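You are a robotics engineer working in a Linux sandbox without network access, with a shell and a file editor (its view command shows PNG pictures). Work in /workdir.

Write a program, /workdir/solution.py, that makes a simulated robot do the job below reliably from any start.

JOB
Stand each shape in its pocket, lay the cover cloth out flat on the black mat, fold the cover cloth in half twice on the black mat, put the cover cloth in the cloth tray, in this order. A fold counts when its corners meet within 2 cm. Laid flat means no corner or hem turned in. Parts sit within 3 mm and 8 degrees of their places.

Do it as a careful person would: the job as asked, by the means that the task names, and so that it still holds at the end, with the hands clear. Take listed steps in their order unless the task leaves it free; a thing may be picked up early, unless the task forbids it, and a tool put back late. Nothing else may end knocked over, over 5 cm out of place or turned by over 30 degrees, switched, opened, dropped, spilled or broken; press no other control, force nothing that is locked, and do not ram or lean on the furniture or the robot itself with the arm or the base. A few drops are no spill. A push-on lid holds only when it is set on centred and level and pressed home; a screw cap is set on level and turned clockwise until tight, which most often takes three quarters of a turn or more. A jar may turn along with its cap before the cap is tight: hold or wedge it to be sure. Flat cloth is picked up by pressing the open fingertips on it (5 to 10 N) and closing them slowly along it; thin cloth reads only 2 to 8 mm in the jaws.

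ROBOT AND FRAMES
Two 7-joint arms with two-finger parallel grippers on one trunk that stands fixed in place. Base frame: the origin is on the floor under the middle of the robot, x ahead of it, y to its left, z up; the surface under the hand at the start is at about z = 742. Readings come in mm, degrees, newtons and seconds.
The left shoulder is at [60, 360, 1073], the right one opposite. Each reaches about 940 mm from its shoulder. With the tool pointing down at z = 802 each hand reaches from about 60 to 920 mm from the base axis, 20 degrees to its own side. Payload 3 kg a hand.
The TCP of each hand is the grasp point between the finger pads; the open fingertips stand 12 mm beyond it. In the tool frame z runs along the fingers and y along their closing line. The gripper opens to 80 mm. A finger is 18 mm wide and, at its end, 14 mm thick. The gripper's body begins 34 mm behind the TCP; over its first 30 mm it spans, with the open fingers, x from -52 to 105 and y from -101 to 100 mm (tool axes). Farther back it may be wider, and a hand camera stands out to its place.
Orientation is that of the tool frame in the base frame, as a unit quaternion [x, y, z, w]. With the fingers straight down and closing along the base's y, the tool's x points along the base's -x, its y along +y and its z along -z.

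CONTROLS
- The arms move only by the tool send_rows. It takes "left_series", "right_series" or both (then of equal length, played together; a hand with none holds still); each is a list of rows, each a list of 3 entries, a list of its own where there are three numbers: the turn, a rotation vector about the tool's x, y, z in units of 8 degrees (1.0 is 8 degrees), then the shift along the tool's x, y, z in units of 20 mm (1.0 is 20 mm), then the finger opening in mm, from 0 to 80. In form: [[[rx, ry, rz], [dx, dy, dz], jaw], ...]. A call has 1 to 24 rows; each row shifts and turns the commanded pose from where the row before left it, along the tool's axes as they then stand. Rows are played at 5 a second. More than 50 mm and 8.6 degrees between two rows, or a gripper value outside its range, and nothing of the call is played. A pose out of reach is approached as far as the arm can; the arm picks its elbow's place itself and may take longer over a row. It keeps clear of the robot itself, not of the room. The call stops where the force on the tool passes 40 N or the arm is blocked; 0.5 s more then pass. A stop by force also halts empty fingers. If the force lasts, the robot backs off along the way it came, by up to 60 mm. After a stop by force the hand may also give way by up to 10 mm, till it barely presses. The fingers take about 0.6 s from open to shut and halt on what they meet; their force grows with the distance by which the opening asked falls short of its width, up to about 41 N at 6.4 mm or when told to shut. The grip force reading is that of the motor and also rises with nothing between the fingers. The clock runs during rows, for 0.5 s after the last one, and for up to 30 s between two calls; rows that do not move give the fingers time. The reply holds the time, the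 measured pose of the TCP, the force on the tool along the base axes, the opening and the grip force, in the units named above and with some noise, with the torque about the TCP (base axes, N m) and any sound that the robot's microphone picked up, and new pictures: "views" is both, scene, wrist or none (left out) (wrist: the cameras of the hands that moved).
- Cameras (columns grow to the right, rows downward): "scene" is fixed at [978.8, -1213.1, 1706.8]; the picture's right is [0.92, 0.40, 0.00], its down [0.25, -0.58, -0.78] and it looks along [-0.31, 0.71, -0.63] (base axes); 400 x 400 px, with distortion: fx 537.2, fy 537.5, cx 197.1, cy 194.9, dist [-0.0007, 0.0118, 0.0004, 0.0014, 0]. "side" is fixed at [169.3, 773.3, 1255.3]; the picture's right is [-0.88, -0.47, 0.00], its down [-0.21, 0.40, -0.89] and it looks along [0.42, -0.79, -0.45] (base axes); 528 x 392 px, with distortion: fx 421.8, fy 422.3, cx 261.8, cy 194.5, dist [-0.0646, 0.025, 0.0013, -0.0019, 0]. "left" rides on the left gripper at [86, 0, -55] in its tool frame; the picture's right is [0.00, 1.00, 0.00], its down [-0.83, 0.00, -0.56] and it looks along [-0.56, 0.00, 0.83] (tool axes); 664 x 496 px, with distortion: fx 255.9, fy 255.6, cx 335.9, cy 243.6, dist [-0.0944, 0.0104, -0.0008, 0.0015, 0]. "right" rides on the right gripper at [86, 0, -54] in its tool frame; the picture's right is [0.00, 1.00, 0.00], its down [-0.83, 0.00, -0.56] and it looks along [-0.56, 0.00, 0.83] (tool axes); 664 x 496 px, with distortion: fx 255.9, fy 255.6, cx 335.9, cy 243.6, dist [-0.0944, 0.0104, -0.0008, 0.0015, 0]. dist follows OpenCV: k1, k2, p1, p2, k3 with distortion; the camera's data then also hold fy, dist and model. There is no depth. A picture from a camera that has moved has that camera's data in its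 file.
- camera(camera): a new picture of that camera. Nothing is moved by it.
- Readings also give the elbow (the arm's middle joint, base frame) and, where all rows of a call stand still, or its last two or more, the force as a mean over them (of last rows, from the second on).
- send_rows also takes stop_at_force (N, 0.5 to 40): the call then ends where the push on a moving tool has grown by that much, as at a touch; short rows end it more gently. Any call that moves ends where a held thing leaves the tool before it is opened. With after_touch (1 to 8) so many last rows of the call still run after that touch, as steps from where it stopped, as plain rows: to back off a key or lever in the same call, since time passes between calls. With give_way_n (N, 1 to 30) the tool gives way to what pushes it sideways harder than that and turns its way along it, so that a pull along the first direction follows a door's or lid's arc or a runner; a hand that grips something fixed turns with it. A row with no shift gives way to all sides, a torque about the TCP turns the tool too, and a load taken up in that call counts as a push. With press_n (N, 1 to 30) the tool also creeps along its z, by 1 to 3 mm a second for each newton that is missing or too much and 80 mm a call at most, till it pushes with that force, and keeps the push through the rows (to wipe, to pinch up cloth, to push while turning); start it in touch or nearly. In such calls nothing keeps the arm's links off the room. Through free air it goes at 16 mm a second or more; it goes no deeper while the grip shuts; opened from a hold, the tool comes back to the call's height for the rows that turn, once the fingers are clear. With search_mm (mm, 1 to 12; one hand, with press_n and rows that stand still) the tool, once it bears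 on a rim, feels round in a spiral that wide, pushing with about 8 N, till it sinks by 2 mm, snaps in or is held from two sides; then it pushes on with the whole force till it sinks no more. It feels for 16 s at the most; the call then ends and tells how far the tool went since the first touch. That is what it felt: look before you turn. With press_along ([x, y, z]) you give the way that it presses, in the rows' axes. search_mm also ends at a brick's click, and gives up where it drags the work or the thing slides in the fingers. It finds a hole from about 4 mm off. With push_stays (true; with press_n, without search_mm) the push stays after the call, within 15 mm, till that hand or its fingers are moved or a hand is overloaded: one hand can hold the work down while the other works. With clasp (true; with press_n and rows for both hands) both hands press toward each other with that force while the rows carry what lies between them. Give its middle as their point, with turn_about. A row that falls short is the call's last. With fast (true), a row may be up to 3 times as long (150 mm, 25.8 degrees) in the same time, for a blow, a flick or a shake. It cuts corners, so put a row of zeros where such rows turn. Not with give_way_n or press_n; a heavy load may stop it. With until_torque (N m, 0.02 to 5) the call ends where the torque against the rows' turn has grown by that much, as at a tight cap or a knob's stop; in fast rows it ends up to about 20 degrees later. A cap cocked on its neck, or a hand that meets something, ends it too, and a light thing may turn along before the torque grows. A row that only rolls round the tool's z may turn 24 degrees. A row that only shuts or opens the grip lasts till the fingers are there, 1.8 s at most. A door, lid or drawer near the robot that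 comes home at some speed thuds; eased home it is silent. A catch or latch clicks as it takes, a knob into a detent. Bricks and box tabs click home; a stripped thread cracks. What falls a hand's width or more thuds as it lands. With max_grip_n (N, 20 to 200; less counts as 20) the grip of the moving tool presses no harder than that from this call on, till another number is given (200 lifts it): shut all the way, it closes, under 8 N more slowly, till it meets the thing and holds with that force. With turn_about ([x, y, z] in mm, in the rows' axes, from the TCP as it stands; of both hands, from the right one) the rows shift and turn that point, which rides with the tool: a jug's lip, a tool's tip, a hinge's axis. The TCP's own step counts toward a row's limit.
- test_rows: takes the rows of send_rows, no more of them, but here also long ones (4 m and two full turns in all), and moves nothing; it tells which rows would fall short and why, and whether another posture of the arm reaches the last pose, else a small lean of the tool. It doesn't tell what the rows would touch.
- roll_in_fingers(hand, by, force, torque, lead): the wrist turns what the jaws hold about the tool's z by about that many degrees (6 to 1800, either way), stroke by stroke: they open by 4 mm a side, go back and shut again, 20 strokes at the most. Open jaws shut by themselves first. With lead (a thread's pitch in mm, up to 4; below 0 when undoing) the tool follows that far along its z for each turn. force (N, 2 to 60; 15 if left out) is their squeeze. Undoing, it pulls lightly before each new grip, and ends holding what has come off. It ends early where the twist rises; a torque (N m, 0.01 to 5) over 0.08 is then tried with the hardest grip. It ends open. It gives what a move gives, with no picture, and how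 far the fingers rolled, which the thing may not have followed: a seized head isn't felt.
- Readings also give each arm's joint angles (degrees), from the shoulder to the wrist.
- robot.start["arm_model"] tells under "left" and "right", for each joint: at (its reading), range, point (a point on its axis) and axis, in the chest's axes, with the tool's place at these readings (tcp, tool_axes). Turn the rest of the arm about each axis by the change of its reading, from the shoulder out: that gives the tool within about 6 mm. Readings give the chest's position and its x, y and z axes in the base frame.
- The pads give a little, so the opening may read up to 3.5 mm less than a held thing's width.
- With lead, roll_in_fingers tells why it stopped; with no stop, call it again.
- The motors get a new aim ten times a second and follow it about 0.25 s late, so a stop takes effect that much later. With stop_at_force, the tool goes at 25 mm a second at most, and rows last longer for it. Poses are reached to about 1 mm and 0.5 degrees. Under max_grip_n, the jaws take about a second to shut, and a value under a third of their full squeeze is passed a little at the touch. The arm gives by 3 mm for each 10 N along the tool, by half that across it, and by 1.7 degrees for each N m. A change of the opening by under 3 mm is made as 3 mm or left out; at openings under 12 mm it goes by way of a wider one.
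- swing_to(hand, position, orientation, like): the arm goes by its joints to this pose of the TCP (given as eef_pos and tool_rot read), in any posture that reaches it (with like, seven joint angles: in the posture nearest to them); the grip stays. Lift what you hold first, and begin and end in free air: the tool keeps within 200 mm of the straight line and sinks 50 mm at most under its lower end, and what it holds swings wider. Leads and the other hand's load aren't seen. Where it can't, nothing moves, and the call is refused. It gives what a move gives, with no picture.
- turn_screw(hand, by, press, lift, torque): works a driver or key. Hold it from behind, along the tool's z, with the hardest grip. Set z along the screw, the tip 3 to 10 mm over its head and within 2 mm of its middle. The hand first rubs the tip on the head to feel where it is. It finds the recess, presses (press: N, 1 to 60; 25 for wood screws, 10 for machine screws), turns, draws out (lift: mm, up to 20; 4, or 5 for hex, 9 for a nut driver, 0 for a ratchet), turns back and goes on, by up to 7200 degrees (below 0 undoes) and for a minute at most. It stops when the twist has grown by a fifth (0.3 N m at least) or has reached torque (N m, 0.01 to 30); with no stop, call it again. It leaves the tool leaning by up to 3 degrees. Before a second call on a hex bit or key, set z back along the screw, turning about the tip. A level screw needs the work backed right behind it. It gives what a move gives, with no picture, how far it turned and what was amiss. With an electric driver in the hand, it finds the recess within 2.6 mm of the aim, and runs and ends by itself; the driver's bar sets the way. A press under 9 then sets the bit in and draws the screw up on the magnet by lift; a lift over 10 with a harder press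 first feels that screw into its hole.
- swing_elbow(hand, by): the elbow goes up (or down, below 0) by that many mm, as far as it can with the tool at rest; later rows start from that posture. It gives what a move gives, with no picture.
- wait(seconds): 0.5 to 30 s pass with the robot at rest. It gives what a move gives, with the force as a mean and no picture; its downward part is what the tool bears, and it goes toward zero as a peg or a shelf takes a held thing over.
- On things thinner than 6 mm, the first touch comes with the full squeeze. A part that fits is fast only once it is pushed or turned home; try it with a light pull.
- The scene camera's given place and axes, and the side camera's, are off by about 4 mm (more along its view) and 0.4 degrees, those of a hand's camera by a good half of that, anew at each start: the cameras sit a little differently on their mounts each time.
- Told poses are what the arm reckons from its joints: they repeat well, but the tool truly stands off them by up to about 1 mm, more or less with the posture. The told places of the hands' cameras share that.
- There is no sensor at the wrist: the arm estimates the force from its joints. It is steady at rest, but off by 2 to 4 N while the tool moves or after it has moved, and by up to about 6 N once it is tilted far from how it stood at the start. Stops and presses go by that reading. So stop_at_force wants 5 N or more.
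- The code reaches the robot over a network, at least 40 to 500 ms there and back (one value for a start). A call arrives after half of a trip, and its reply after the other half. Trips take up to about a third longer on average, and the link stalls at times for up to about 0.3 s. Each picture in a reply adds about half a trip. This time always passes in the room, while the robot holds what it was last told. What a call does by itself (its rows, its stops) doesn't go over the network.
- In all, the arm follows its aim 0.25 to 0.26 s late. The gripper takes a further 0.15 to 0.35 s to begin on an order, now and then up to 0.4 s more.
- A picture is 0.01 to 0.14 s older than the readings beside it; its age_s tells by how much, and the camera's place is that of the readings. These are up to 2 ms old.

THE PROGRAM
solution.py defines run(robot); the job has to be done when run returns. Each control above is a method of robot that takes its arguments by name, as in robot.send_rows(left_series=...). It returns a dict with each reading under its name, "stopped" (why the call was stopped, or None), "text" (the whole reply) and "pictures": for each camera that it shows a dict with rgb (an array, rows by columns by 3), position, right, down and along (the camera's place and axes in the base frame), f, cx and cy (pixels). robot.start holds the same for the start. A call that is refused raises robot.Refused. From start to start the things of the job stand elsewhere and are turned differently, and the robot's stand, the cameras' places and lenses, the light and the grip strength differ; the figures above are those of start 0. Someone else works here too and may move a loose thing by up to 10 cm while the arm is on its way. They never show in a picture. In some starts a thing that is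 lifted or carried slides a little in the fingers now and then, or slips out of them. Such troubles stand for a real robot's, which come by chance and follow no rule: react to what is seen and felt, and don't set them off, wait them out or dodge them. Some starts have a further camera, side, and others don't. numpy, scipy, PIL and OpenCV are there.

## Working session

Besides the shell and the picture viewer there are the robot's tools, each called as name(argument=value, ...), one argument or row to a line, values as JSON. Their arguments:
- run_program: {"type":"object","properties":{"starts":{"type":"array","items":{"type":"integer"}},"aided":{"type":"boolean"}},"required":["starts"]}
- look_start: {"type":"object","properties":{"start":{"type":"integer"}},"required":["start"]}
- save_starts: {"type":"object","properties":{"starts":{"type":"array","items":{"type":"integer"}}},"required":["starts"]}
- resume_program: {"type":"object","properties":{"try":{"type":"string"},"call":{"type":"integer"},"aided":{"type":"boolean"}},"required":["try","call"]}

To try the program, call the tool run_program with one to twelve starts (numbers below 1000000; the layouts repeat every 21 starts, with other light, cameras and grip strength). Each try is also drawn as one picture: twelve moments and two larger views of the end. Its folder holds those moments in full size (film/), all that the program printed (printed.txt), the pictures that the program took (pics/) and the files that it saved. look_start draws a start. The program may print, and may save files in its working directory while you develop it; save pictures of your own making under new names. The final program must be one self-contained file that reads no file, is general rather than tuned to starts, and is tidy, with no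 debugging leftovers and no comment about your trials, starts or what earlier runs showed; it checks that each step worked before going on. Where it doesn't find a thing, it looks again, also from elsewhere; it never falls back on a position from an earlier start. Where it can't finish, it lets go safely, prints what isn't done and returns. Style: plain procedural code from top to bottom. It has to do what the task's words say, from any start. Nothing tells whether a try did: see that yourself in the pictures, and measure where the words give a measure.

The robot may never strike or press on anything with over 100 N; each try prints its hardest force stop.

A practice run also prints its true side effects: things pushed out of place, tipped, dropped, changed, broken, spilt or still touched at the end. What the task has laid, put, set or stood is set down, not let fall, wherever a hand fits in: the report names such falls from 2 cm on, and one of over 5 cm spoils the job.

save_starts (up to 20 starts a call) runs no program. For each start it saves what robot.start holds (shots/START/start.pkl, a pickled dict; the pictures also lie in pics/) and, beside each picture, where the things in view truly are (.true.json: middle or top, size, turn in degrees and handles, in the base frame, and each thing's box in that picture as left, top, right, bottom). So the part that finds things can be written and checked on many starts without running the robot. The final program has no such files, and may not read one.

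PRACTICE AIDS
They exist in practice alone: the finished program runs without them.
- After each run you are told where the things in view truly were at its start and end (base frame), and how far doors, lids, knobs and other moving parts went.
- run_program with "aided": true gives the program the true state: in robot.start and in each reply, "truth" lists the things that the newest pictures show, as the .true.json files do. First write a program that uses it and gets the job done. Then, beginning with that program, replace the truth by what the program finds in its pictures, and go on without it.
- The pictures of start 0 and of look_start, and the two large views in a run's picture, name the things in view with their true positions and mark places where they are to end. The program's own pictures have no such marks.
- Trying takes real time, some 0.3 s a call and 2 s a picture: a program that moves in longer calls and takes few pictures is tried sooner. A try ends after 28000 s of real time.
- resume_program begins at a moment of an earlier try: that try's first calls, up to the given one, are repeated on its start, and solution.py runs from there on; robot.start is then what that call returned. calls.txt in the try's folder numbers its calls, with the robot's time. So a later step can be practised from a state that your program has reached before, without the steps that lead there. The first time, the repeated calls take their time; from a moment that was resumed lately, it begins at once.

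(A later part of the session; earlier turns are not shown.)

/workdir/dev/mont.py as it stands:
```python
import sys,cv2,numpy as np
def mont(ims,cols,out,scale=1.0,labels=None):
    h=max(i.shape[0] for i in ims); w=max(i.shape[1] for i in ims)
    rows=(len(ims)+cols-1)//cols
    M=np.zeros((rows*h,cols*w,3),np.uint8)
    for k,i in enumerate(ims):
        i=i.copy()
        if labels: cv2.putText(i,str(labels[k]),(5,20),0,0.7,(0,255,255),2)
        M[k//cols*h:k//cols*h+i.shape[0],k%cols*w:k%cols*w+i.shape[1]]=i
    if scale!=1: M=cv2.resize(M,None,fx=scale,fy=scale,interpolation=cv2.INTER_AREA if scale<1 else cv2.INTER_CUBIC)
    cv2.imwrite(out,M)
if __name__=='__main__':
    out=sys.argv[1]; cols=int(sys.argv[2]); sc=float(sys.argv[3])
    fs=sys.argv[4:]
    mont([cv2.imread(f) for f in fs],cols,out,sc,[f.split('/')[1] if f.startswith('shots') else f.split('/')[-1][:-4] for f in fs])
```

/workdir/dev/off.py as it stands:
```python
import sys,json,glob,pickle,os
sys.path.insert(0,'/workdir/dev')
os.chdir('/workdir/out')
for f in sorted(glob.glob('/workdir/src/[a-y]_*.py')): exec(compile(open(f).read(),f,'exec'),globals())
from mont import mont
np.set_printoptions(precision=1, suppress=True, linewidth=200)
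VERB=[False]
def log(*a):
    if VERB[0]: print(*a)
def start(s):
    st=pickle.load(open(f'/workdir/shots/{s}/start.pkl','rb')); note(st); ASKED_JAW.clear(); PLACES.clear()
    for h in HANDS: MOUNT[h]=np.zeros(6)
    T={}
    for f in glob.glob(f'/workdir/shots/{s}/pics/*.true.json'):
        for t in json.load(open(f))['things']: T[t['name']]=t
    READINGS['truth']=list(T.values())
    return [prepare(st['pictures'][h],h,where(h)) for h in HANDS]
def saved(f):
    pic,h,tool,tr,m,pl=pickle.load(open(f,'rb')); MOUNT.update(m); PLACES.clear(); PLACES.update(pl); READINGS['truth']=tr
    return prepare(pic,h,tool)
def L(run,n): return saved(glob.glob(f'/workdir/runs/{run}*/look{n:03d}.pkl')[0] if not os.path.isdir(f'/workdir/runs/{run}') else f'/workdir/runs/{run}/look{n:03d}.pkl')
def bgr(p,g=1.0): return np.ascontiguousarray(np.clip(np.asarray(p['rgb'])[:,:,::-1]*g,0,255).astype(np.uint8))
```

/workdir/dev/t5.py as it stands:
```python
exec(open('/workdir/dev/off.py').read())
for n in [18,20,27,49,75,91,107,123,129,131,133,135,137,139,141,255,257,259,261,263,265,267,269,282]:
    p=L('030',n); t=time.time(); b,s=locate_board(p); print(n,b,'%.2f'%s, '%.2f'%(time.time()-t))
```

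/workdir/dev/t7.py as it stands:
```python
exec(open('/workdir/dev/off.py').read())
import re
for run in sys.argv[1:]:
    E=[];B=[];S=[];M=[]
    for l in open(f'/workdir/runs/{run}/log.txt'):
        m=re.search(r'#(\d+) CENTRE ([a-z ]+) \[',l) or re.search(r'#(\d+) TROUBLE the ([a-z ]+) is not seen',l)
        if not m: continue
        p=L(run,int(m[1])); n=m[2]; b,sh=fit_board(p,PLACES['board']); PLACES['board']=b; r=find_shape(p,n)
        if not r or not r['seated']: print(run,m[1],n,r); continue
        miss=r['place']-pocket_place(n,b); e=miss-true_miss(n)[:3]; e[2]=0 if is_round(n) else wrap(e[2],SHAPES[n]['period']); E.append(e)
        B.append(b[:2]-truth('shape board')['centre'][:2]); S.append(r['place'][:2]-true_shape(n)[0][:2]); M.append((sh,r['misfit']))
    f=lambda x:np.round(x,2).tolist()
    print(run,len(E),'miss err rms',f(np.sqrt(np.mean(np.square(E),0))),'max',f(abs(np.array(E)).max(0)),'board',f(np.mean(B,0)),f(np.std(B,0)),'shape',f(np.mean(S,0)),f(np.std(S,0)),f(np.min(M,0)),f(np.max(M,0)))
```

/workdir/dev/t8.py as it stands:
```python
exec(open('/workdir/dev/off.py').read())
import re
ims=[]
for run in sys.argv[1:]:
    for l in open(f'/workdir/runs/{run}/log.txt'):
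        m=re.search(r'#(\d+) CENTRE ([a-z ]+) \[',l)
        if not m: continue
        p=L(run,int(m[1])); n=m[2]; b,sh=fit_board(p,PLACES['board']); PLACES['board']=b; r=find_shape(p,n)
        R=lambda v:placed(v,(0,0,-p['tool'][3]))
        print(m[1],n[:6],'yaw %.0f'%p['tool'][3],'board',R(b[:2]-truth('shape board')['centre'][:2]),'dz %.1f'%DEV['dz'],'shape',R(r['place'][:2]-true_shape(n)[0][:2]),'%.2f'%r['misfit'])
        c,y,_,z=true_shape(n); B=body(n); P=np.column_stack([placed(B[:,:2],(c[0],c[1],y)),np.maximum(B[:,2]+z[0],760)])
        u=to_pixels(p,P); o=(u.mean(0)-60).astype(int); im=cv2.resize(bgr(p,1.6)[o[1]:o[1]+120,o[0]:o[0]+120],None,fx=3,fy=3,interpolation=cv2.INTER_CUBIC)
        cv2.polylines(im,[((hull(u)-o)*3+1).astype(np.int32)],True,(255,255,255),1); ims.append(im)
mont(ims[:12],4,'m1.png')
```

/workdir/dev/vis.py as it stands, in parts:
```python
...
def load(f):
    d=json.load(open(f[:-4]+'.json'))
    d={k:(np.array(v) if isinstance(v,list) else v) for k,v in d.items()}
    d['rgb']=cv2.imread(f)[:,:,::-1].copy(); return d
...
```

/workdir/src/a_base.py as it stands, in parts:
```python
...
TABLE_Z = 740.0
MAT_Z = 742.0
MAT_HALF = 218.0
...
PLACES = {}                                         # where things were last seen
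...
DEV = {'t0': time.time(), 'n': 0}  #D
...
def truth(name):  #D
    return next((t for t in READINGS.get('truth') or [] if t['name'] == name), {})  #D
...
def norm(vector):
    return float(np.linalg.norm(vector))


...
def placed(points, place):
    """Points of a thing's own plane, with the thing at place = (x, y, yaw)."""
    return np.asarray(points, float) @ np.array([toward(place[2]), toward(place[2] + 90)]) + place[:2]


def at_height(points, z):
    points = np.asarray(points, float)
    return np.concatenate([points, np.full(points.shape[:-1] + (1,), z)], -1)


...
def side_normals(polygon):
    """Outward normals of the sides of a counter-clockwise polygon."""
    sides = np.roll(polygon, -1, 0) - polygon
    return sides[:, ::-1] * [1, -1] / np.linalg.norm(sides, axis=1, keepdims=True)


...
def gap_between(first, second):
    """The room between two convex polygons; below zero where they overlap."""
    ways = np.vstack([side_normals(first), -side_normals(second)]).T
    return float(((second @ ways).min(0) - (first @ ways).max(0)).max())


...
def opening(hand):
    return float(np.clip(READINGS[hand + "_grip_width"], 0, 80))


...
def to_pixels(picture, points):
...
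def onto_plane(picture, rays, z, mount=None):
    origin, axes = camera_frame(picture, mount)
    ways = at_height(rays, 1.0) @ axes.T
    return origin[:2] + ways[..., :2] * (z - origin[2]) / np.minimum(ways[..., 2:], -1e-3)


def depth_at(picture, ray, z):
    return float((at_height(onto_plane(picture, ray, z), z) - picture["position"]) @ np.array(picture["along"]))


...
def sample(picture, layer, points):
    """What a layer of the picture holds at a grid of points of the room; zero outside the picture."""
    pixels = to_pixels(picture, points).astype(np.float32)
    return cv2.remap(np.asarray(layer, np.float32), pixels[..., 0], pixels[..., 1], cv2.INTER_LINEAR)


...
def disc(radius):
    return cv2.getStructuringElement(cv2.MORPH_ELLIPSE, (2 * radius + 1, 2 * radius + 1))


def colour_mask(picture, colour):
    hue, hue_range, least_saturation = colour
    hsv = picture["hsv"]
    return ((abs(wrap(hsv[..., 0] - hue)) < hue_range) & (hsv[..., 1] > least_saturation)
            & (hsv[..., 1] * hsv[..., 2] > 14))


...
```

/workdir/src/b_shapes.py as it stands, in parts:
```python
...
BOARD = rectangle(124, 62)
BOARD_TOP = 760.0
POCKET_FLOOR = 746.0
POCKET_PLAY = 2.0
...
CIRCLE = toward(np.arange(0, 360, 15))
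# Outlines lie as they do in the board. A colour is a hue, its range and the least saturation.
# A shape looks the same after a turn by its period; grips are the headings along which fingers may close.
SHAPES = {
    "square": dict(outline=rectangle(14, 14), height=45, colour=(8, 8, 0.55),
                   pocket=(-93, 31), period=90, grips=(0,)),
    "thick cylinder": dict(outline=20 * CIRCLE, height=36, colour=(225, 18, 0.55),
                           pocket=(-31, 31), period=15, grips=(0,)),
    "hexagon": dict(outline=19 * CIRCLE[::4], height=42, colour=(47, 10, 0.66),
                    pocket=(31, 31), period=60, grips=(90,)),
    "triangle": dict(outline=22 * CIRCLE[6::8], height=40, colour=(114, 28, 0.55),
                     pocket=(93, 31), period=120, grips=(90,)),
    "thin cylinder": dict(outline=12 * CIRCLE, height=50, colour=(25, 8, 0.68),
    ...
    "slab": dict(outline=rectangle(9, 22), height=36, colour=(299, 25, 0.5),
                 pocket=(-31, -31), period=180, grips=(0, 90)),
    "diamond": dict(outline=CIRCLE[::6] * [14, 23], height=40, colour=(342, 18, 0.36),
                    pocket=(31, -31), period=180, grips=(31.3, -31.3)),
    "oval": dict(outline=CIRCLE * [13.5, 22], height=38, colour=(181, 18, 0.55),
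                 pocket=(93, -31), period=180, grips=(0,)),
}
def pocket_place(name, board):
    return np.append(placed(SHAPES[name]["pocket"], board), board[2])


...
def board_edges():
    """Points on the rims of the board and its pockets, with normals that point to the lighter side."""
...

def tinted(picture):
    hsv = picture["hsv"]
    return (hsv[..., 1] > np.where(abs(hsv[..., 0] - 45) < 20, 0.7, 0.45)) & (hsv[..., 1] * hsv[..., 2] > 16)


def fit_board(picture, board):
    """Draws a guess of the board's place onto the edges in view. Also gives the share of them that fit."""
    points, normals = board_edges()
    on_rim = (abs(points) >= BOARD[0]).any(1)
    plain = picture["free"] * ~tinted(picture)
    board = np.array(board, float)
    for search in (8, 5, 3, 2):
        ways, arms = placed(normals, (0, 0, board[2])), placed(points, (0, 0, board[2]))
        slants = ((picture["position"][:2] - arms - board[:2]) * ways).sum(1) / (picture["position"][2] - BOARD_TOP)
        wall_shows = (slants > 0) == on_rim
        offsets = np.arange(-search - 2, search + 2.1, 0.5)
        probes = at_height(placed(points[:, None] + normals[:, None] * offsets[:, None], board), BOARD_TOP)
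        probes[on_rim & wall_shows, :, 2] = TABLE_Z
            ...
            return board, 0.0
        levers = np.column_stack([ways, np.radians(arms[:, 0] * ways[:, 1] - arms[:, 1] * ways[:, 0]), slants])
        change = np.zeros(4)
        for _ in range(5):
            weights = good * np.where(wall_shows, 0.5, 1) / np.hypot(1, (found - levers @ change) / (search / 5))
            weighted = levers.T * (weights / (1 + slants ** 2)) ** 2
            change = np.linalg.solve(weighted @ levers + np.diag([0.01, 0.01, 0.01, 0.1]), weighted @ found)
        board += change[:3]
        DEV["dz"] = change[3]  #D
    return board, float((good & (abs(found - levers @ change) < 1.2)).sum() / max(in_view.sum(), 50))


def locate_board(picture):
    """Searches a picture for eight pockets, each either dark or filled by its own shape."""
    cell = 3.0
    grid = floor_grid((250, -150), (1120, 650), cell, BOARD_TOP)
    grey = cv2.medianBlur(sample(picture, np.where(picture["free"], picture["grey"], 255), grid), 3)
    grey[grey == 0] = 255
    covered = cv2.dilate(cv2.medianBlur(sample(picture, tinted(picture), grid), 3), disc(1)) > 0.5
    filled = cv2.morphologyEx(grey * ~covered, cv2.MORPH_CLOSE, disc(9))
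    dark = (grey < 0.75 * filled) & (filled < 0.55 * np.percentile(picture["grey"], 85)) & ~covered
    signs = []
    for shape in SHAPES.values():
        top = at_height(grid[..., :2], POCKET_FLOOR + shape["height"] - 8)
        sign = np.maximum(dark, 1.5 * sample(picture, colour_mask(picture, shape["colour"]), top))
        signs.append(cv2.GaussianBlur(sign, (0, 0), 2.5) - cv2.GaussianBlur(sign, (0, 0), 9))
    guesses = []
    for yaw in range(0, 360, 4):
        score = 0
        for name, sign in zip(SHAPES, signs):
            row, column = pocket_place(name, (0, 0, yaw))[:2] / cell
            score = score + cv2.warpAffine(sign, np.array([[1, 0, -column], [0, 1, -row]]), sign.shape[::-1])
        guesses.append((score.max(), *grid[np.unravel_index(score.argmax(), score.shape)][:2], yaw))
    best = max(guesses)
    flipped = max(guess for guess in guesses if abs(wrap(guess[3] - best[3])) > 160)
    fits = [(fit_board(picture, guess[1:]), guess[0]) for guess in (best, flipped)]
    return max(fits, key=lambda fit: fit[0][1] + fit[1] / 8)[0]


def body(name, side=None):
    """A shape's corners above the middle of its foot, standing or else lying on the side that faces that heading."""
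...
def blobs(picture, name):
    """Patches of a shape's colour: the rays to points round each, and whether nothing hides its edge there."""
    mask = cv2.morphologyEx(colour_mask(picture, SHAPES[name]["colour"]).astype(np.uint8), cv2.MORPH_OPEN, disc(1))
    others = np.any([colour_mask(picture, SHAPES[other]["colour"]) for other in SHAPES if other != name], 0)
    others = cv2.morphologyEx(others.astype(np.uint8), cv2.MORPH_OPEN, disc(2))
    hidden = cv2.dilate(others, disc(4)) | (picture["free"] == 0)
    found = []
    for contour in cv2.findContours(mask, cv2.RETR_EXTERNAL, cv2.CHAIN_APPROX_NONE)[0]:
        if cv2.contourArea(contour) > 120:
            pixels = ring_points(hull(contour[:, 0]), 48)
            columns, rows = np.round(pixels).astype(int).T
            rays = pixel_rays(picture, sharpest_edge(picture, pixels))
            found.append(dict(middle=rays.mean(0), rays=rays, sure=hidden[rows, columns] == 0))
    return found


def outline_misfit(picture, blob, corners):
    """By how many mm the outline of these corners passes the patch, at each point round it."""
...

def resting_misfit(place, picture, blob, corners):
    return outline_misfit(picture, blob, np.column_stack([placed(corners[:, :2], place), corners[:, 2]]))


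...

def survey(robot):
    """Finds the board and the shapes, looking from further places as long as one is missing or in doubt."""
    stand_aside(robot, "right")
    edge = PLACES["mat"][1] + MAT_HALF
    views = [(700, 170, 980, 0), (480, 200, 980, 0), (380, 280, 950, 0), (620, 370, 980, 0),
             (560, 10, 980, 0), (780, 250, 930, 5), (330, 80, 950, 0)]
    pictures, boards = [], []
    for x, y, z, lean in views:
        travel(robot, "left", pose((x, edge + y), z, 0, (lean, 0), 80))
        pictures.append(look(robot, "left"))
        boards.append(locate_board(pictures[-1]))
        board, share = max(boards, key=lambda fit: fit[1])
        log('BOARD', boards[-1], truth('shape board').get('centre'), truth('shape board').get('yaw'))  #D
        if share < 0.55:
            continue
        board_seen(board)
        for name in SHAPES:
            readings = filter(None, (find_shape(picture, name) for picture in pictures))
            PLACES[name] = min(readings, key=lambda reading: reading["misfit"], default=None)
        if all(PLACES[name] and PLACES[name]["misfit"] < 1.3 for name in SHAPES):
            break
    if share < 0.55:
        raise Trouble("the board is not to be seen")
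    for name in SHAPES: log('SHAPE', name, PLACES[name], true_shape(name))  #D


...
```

View /workdir/out/m1.png

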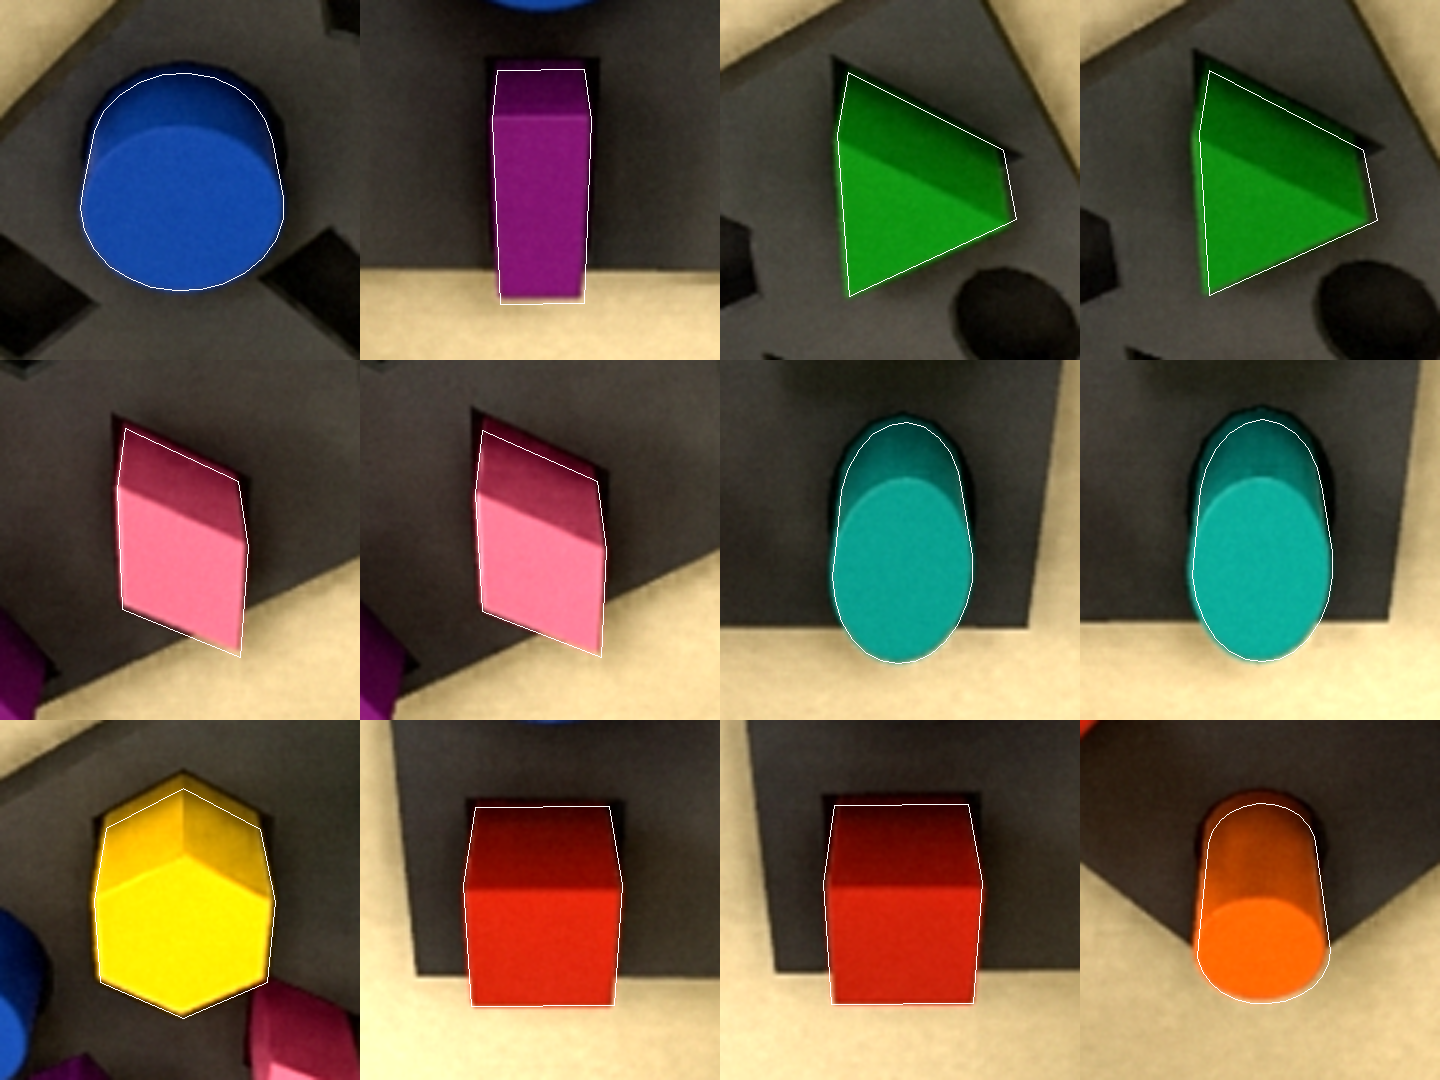

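```bash
cd /workdir && python3 - <<'EOF'
b=open('src/b_shapes.py').read()
i=b.index('def resting_misfit'); j=b.index('def survey(')
b=b[:i]+'''def resting_misfit(place, picture, blob, corners, rim):
    """The misfit of a body at a place; below a pocket's rim it shows only through the opening."""
    corners = np.column_stack([placed(corners[:, :2], place), corners[:, 2]])
    misfit = outline_misfit(picture, blob, corners)
    if rim is None:
        return misfit
    return np.minimum(misfit, outline_misfit(picture, blob, np.vstack([corners[corners[:, 2] > BOARD_TOP], rim])))


def fit_resting(picture, blob, name, foot, side, yaws, rim=None):
    """The reading of a patch as a shape that rests in the given way."""
    corners = body(name, side) + [0, 0, foot]
    middle = onto_plane(picture, blob["middle"], (corners[:, 2].max() + (foot if rim is None else BOARD_TOP)) / 2)
    args = (picture, blob, corners, rim)
    guesses = sorted(([*middle, yaw] for yaw in yaws), key=lambda place: norm(resting_misfit(place, *args)))
    best = min((least_squares(resting_misfit, guess, args=args, loss="soft_l1", max_nfev=15) for guess in guesses[:2]),
               key=lambda fit: fit.cost)
    misfit = np.sqrt(2 * best.cost / max(blob["sure"].sum(), 1)) + 2 * (1 - blob["sure"].mean()) ** 2
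    return dict(place=best.x, misfit=float(misfit), foot=foot, side=side, seated=rim is not None)


def pocket_rim(name):
    outline = SHAPES[name]["outline"]
    after = side_normals(outline)
    before = np.roll(after, 1, 0)
    return outline + POCKET_PLAY * (before + after) / (1 + (before * after).sum(1, keepdims=True))


def read_blob(picture, blob, name):
    """The likeliest reading of a patch: the shape in its pocket, standing elsewhere or, failing those, lying."""
    shape, pocket = SHAPES[name], pocket_place(name, PLACES["board"])
    middle = onto_plane(picture, blob["middle"], BOARD_TOP + 5)
    readings = []
    if norm(middle - pocket[:2]) < 30:
        rim = at_height(placed(pocket_rim(name), pocket), BOARD_TOP)
        seated = fit_resting(picture, blob, name, POCKET_FLOOR, None, [pocket[2]], rim)
        if norm((seated["place"] - pocket)[:2]) < 6:
            readings.append((seated["misfit"] - 0.6, seated))
    feet = [MAT_Z if abs(middle - PLACES["mat"]).max() < MAT_HALF else TABLE_Z]
    if gap_between(placed(BOARD, PLACES["board"]), middle + CIRCLE) < 0:
        feet.append(BOARD_TOP)
    for side, foot in itertools.product((None, *shape["sides"]), feet):
        doubt = 0 if side is None else 0.3
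        if not any(score < 0.3 + doubt for score, _ in readings):
            reading = fit_resting(picture, blob, name, foot, side, range(0, shape["period"] if side is None else 360, 15))
            readings.append((reading["misfit"] + doubt, reading))
    return min(readings, key=lambda pair: pair[0])[1]


def find_shape(picture, name):
    """Where a shape is and how it rests, with the misfit of that reading; None if it isn't seen."""
    readings = []
    for blob in blobs(picture, name):
        x, y = onto_plane(picture, blob["middle"], BOARD_TOP)
        size = np.ptp(blob["rays"] @ CIRCLE.T, axis=0).max() * depth_at(picture, blob["middle"], BOARD_TOP)
        if 20 < size < 110 and 200 < x < 1100 and -350 < y < 680:
            readings.append(read_blob(picture, blob, name))
    return min((reading for reading in readings if reading["misfit"] < 2.5), key=lambda r: r["misfit"], default=None)


'''+b[j:]
for o,n in (('period=90, grips=(0,))','period=90, grips=(0,), sides=(0,))'),('period=15, grips=(0,))','period=15, grips=(0,), sides=(0,))'),('period=60, grips=(90,))','period=60, grips=(90,), sides=(90,))'),('period=120, grips=(90,))','period=120, grips=(90,), sides=(270,))'),('grips=(0, 90))','grips=(0, 90), sides=(0, 90))'),('grips=(31.3, -31.3))','grips=(31.3, -31.3), sides=(31.3,))'),('period=180, grips=(0,))','period=180, grips=(0,), sides=(0,))')):
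    assert o in b,o; b=b.replace(o,n)
b=b.replace('''# A shape looks the same after a turn by its period; grips are the headings along which fingers may close.''','''# A shape looks the same after a turn by its period. Grips are the headings along which fingers may close,
# and sides are those that face down when it has fallen over.''')
open('src/b_shapes.py','w').write(b)
EOF
R="031_start0 031_start1 031_start10 031_start16"; python3 dev/t7.py $R; cp src/b_shapes.py /tmp/b.py; echo nosharp; sed -i 's/sharpest_edge(picture, pixels))/pixels)/' src/b_shapes.py;  python3 dev/t7.py $R; cp /tmp/b.py src/b_shapes.py; python3 dev/t8.py 031_start1 031_start0 | cut -c1-90; python3 -c "
import pickle; s=pickle.load(open('/workdir/shots/0/start.pkl','rb')); print(s['arm_model']['left'])"
```

```text
031_start0 16 miss err rms [1.74, 1.24, 0.42] max [3.84, 3.06, 0.89] board [-0.15, 0.79] [0.5, 0.31] shape [-0.29, -0.29] [1.31, 0.67] [0.38, 0.29] [0.94, 1.3]
031_start1 19 miss err rms [0.98, 0.97, 0.47] max [3.83, 3.25, 1.06] board [1.38, 0.56] [0.93, 0.68] shape [0.89, 0.29] [0.32, 0.29] [0.67, 0.15] [1.0, 0.91]
031_start10 13 miss err rms [0.78, 0.38, 0.63] max [1.44, 0.69, 1.2] board [-0.34, -0.35] [0.27, 0.2] shape [-0.65, -0.31] [0.62, 0.51] [0.74, 0.17] [0.95, 0.56]
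031_start16 14 miss err rms [0.41, 0.48, 0.51] max [0.8, 1.07, 1.09] board [0.33, 0.59] [0.32, 0.2] shape [-0.0, 0.38] [0.26, 0.51] [0.85, 0.22] [0.99, 0.74]
nosharp
031_start0 16 miss err rms [2.43, 2.03, 5.22] max [5.48, 4.04, 17.9] board [-0.15, 0.79] [0.5, 0.31] shape [-0.15, -0.92] [2.02, 1.08] [0.38, 0.8] [0.94, 1.19]
031_start1 19 miss err rms [1.05, 1.33, 2.28] max [4.1, 2.84, 6.2] board [1.38, 0.56] [0.93, 0.68] shape [1.15, -0.38] [0.37, 0.74] [0.67, 0.54] [1.0, 1.01]
031_start10 13 miss err rms [1.04, 0.71, 0.76] max [1.94, 1.27, 1.7] board [-0.34, -0.35] [0.27, 0.2] shape [-0.6, -0.37] [0.89, 0.76] [0.74, 0.3] [0.95, 0.9]
031_start16 14 miss err rms [0.54, 1.42, 3.25] max [1.03, 2.28, 6.25] board [0.33, 0.59] [0.32, 0.2] shape [0.23, -0.33] [0.4, 1.18] [0.85, 0.58] [0.99, 1.08]
32 oval yaw -62 board [-0.2  0.7] dz 0.0 shape [-0.   0.3] 0.46
52 oval yaw -46 board [0.5 0.8] dz -0.1 shape [0.3 0.5] 0.47
59 oval yaw -54 board [0.5 0.9] dz -0.2 shape [-0.1  0.4] 0.42
71 thick  yaw -54 board [0.4 1.2] dz -0.9 shape [0.8 0.4] 0.58
83 slab yaw -54 board [0.2 1.5] dz -0.4 shape [0.9 1.1] 0.30
95 triang yaw -24 board [0.5 0.6] dz -0.9 shape [0.6 0.4] 0.48
108 diamon yaw -86 board [-0.1  1.3] dz -0.2 shape [-0.3  1.4] 0.23
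120 hexago yaw -84 board [-0.1  1.2] dz -0.3 shape [-0.   1.3] 0.91
132 thin c yaw -54 board [0.1 1.4] dz -0.5 shape [0.2 1.1] 0.29
142 triang yaw -84 board [0.1 1.2] dz -0.3 shape [-0.5  0.9] 0.58
154 square yaw -56 board [0.2 6. ] dz -0.9 shape [0.1 1.2] 0.55
168 diamon yaw -87 board [-0.   1.9] dz 0.3 shape [-0.8  1.2] 0.43
182 diamon yaw -87 board [-0.2  0.9] dz -0.2 shape [-0.3  1.1] 0.15
196 slab yaw -55 board [0.3 1.4] dz 0.1 shape [0.5 1. ] 0.22
208 diamon yaw -87 board [-0.2  1.8] dz 0.2 shape [-0.1  0.9] 0.49
222 slab yaw -56 board [0.4 1.6] dz 0.1 shape [0.3 0.5] 0.24
234 diamon yaw -87 board [-0.3  1.6] dz 0.1 shape [-0.4  1.1] 0.26
260 oval yaw -61 board [-0.2  1.2] dz -0.2 shape [0.1 0.6] 0.90
267 oval yaw -56 board [-0.4  1.3] dz -0.2 shape [-0.1  1.2] 0.58
32 thick  yaw -60 board [-1.  -0.2] dz -1.9 shape [0.6 0.2] 1.01
44 slab yaw -151 board [ 0.2 -0.7] dz -1.8 shape [ 1.2 -1. ] 0.94
57 oval yaw -152 board [-0.2 -0.5] dz -2.0 shape [ 3.2 -1.3] 0.98
64 oval yaw -157 board [-0.4 -0.4] dz -1.6 shape [ 2.5 -1. ] 0.74
76 hexago yaw -67 board [-0.3  0.6] dz -1.9 shape [ 0.8 -0.1] 0.49
107 diamon yaw -9 board [-0.   0.6] dz -1.4 shape [2.  0.6] 0.59
119 square yaw -68 board [-1.   0.3] dz -1.3 shape [0.2 0.2] 0.83
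131 thin c yaw -67 board [-0.5 -0.1] dz -0.9 shape [0.5 0.2] 0.54
141 square yaw -83 board [-0.9 -0.6] dz -1.2 shape [ 0.2 -0.3] 0.77
153 triang yaw -77 board [-0.3  0.4] dz -0.0 shape [2.5 0.2] 1.30
165 hexago yaw -102 board [-1.3 -0.1] dz -1.3 shape [ 0.4 -0.9] 0.86
172 hexago yaw -113 board [-1.7  0.3] dz -1.2 shape [ 0.9 -0.3] 0.74
232 square yaw -47 board [-0.8  0.3] dz -1.4 shape [ 0.3 -0.4] 0.44
244 thin c yaw -61 board [-1.2  0. ] dz -1.2 shape [0.5 0.4] 0.55
{'at': [11.56, -5.6, 6.02, 126.16, 0.68, 59.49, 17.23], 'range': [[-164.0, 164.0], [-99.0, 99.0], [-164.0, 164.0], [6.0, 174.0], [-164.0, 164.0], [-33.0, 179.0], [-209.0, 119.0]], 'point': [[60.0, 360.0, 0.0], [60.0, 360.0, 0.0], [29.8, 366.2, 314.5], [108.1, 341.3, 322.5], [463.7, 230.2, 198.1], [463.7, 230.2, 198.1], [547.6, 204.2, 91.0]], 'axis': [[0.0, 0.0, -1.0], [0.2004, 0.9797, 0.0], [0.0956, -0.0196, -0.9952], [0.3015, 0.9534, 0.0102], [-0.8224, 0.2546, 0.5088], [0.2957, 0.9553, 0.0], [0.0012, -0.0004, 1.0]], 'slides': [False, False, False, False, False, False, False], 'tcp': [547.5, 204.3, -9.0], 'tool_axes': [[-1.0, -0.0005, 0.0012], [-0.0005, 1.0, 0.0004], [-0.0012, 0.0004, -1.0]]}
```

```bash
cd /workdir && cat > dev/t9.py <<'EOF'
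exec(open('/workdir/dev/off.py').read())
ims=[]
for a in sys.argv[1:]:
    run,n=a.split(':'); p=L(run,int(n)); b,sh=fit_board(p,PLACES['board']); print(a,PLACES['board'],b,sh,truth('shape board').get('centre'))
    im=bgr(p,1.8); pts,_=board_edges()
    for u in to_pixels(p,at_height(placed(pts,b),BOARD_TOP)): cv2.circle(im,tuple(int(x) for x in u),1,(0,255,0),-1)
    ims.append(im)
mont(ims,2,'m1.png',1.1)
EOF
python3 dev/t9.py 031_start1:154 031_start0:201 031_start0:187 031_start0:258
```

```text
031_start1:154 [730.  202.2 214.4] [734.  205.2 214.4] 0.6727272727272727 [729.0, 202.0, 750.0]
031_start0:201 [733.9 140.  313. ] [734.1 141.2 313.2] 0.8727272727272727 [735.0, 140.0, 751.0]
031_start0:187 [741.4 143.5 317.5] [734.2 140.9 313.3] 0.5 [735.0, 140.0, 751.0]
031_start0:258 [733.7 139.9 313.1] [734.4 140.9 313.4] 0.8518518518518519 [735.0, 140.0, 751.0]
```

View /workdir/out/m1.png

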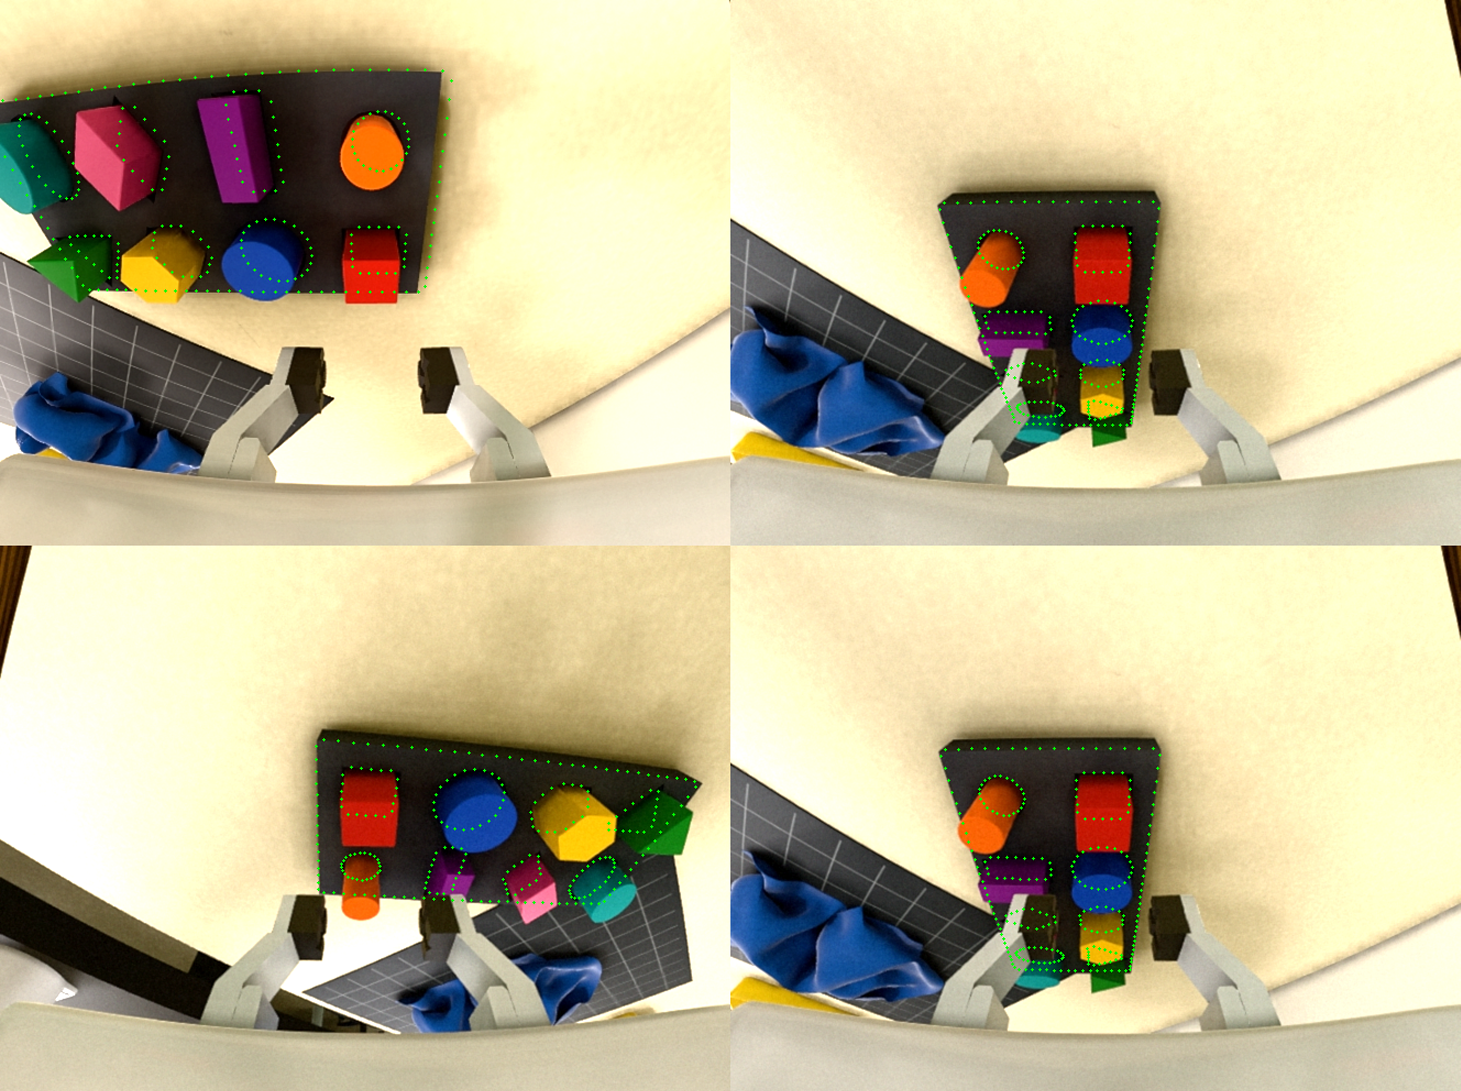

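```bash
cd /workdir && python3 - <<'EOF'
b=open('src/b_shapes.py').read()
i=b.index('def tinted'); j=b.index('def fit_board')
b=b[:i]+'''def shape_pixels(picture, names=SHAPES):
    coloured = np.any([colour_mask(picture, SHAPES[name]["colour"]) for name in names], 0)
    return cv2.morphologyEx(coloured.astype(np.uint8), cv2.MORPH_OPEN, disc(2))


'''+b[j:]
b=b.replace('picture["free"] * ~tinted(picture)','picture["free"] * (1 - shape_pixels(picture))').replace('cv2.medianBlur(sample(picture, tinted(picture), grid), 3)','sample(picture, shape_pixels(picture), grid)')
b=b.replace('''    others = np.any([colour_mask(picture, SHAPES[other]["colour"]) for other in SHAPES if other != name], 0)
    others = cv2.morphologyEx(others.astype(np.uint8), cv2.MORPH_OPEN, disc(2))
    hidden = cv2.dilate(others, disc(4)) |''','''    hidden = cv2.dilate(shape_pixels(picture, SHAPES.keys() - {name}), disc(4)) |''')
b=b.replace('''        DEV["dz"] = change[3]  #D
''','''        picture["board rise"] = -change[3]
        DEV["dz"] = change[3]  #D
''')
b=b.replace('''        rim = at_height(placed(pocket_rim(name), pocket), BOARD_TOP)
        seated = fit_resting(picture, blob, name, POCKET_FLOOR, None,''','''        rise = float(np.clip(picture.get("board rise", 0), -2, 3))
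        rim = at_height(placed(pocket_rim(name), pocket), BOARD_TOP + rise)
        seated = fit_resting(picture, blob, name, POCKET_FLOOR + rise, None,''')
open('src/b_shapes.py','w').write(b)
EOF
R="031_start0 031_start1 031_start10 031_start16"; python3 dev/t7.py $R; python3 dev/t9.py 031_start1:154 031_start0:187; python3 dev/t5.py | tr '\n' '|'
```

```text
031_start0 16 miss err rms [1.13, 0.79, 0.37] max [2.66, 2.88, 0.66] board [-0.14, 0.73] [0.5, 0.4] shape [-0.33, 0.48] [0.63, 0.82] [0.0, 0.17] [0.94, 1.27]
031_start1 19 miss err rms [1.11, 0.84, 0.41] max [4.36, 2.68, 1.03] board [1.35, 0.56] [0.94, 0.69] shape [0.75, 0.45] [0.37, 0.32] [0.65, 0.16] [1.0, 0.89]
031_start10 13 miss err rms [0.61, 0.41, 0.6] max [1.37, 1.26, 1.04] board [-0.34, -0.35] [0.27, 0.19] shape [-0.65, -0.26] [0.46, 0.41] [0.78, 0.18] [0.95, 0.55]
031_start16 14 miss err rms [0.4, 0.5, 0.56] max [0.77, 0.84, 1.11] board [0.33, 0.59] [0.32, 0.19] shape [0.02, 0.3] [0.26, 0.52] [0.86, 0.25] [0.99, 0.72]
031_start1:154 [730.  202.2 214.4] [734.1 205.3 214.4] 0.6486486486486487 [729.0, 202.0, 750.0]
031_start0:187 [741.4 143.5 317.5] [733.9 140.9 313.2] 0.54 [735.0, 140.0, 751.0]
18 [725.6 285.4 222.4] 0.91 0.46|20 [725.  285.9 222.3] 0.88 0.56|27 [725.4 284.8 222.3] 0.97 0.56|49 [725.7 285.4 222.4] 0.80 0.54|75 [724.6 284.9 222.3] 0.91 0.62|91 [725.7 285.8 222.3] 0.81 0.61|107 [725.6 284.5 222.1] 0.82 0.60|123 [732.4 280.5 218. ] 0.33 0.51|129 [725.3 286.8 222.5] 0.93 0.48|131 [722.  290.2 219.7] 0.30 0.53|133 [736. 285. 224.] 0.00 0.49|135 [725.7 286.6 222.4] 0.86 0.56|137 [724.6 286.9 222.5] 0.98 0.55|139 [725.3 286.2 222.4] 0.64 0.56|141 [700. 288. 224.] 0.00 0.56|255 [725.4 286.6 222.5] 0.95 0.57|257 [725.5 286.9 222.5] 0.93 0.59|259 [733. 288. 224.] 0.00 0.59|261 [725.1 291.3 224.7] 0.38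 0.39|263 [724.9 286.9 222.5] 0.98 0.57|265 [727.  285.7 222.4] 0.62 0.57|267 [703. 288. 224.] 0.00 0.55|269 [724.9 286.5 222.5] 0.87 0.58|282 [725.2 286.2 222.5] 0.94 0.55|
```

```bash
cd /workdir && sed -i 's/^        DEV\["dz"\] = change\[3\]  #D/        DEV["dz"] = change[3]; DEV.setdefault("fit", {})[search] = (probes, in_view, good, found, change)  #D/' src/b_shapes.py && cat > dev/t9.py <<'EOF'
exec(open('/workdir/dev/off.py').read())
ims=[]
for a in sys.argv[1:]:
    run,n=a.split(':'); p=L(run,int(n)); b,sh=fit_board(p,PLACES['board']); print(a,PLACES['board'],b,sh,truth('shape board').get('centre'),[v[4] for v in DEV['fit'].values()])
    im=bgr(p,1.8); pr,iv,good,found,ch=DEV['fit'][8]
    for k in range(len(pr)):
        q=pr[k,len(pr[k])//2+int(round(found[k]*2))*good[k]]
        cv2.circle(im,tuple(int(x) for x in to_pixels(p,q)),2,(0,255,0) if good[k] else (0,0,255) if iv[k] else (255,128,0),-1)
    ims.append(im)
mont(ims,2,'m1.png',1.1)
EOF
python3 dev/t9.py 031_start1:154 031_start0:153
```

```text
031_start1:154 [730.  202.2 214.4] [734.1 205.3 214.4] 0.6486486486486487 [729.0, 202.0, 750.0] [array([ 2. ,  2. , -0.1, -1.5]), array([ 2.3,  1.2,  0.1, -0.9]), array([-0.2, -0.1,  0.1, -1.2]), array([ 0.1,  0. , -0.1, -0.9])]
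031_start0:153 [734.5 149.2 282.6] [734.5 150.  282.4] 0.48 [734.0, 150.0, 751.0] [array([-0.2, -1.2, -0.1, -2.8]), array([-0.2,  0.7,  0. , -2.8]), array([-0.3,  1.3, -0. , -2.8]), array([ 0.6,  0. , -0. ,  0.2])]
```

View /workdir/out/m1.png

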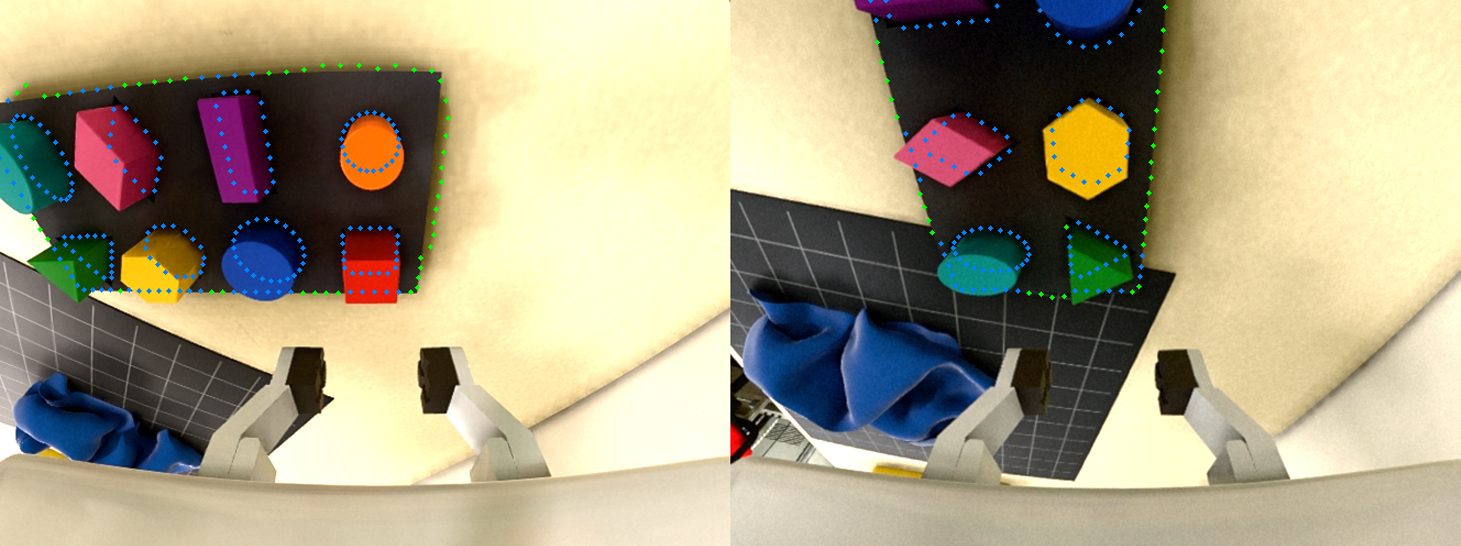

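```bash
cd /workdir && python3 - <<'EOF'
exec(open('/workdir/dev/off.py').read())
p=L('031_start1',154); b,sh=fit_board(p,PLACES['board'])
pr,iv,good,found,ch=DEV['fit'][8]
g=sample(p,p['grey'],pr)
for k in (33,38,42,45,48,52): print(k,found[k].round(1),g[k].round().astype(int).tolist())
cv2.imwrite('m1.png',cv2.resize(bgr(p)[40:200,280:480],None,fx=4,fy=4))
EOF
```

```text
33 0.4 [13, 14, 15, 16, 16, 17, 18, 18, 19, 19, 19, 20, 20, 20, 20, 21, 21, 20, 20, 23, 32, 43, 51, 56, 58, 60, 62, 65, 68, 72, 77, 81, 86, 89, 92, 94, 96, 99, 101, 104, 105]
38 5.5 [17, 18, 18, 18, 18, 18, 18, 18, 18, 19, 19, 19, 20, 19, 19, 19, 20, 20, 20, 21, 24, 29, 33, 34, 36, 39, 42, 45, 49, 53, 58, 62, 67, 72, 76, 79, 82, 85, 87, 88, 89]
42 5.6 [22, 23, 24, 25, 26, 26, 27, 28, 28, 29, 29, 30, 30, 30, 31, 31, 31, 31, 30, 30, 30, 32, 33, 35, 35, 37, 40, 44, 48, 52, 57, 62, 67, 72, 77, 81, 84, 87, 89, 91, 93]
45 4.1 [24, 25, 25, 24, 24, 24, 24, 24, 24, 24, 24, 25, 25, 25, 25, 25, 25, 25, 25, 25, 26, 30, 34, 38, 42, 47, 52, 58, 65, 75, 83, 88, 91, 93, 95, 98, 99, 99, 100, 100, 101]
48 0.3 [25, 25, 26, 26, 27, 28, 28, 28, 28, 28, 29, 29, 29, 29, 29, 30, 30, 30, 31, 33, 43, 51, 53, 57, 62, 69, 74, 78, 83, 88, 93, 96, 98, 99, 100, 102, 103, 106, 108, 112, 115]
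52 1.9 [25, 26, 26, 27, 27, 28, 28, 27, 28, 28, 28, 27, 28, 29, 29, 29, 29, 30, 30, 31, 38, 43, 45, 48, 53, 59, 63, 65, 67, 69, 71, 74, 77, 79, 81, 82, 84, 85, 88, 90, 91]
```

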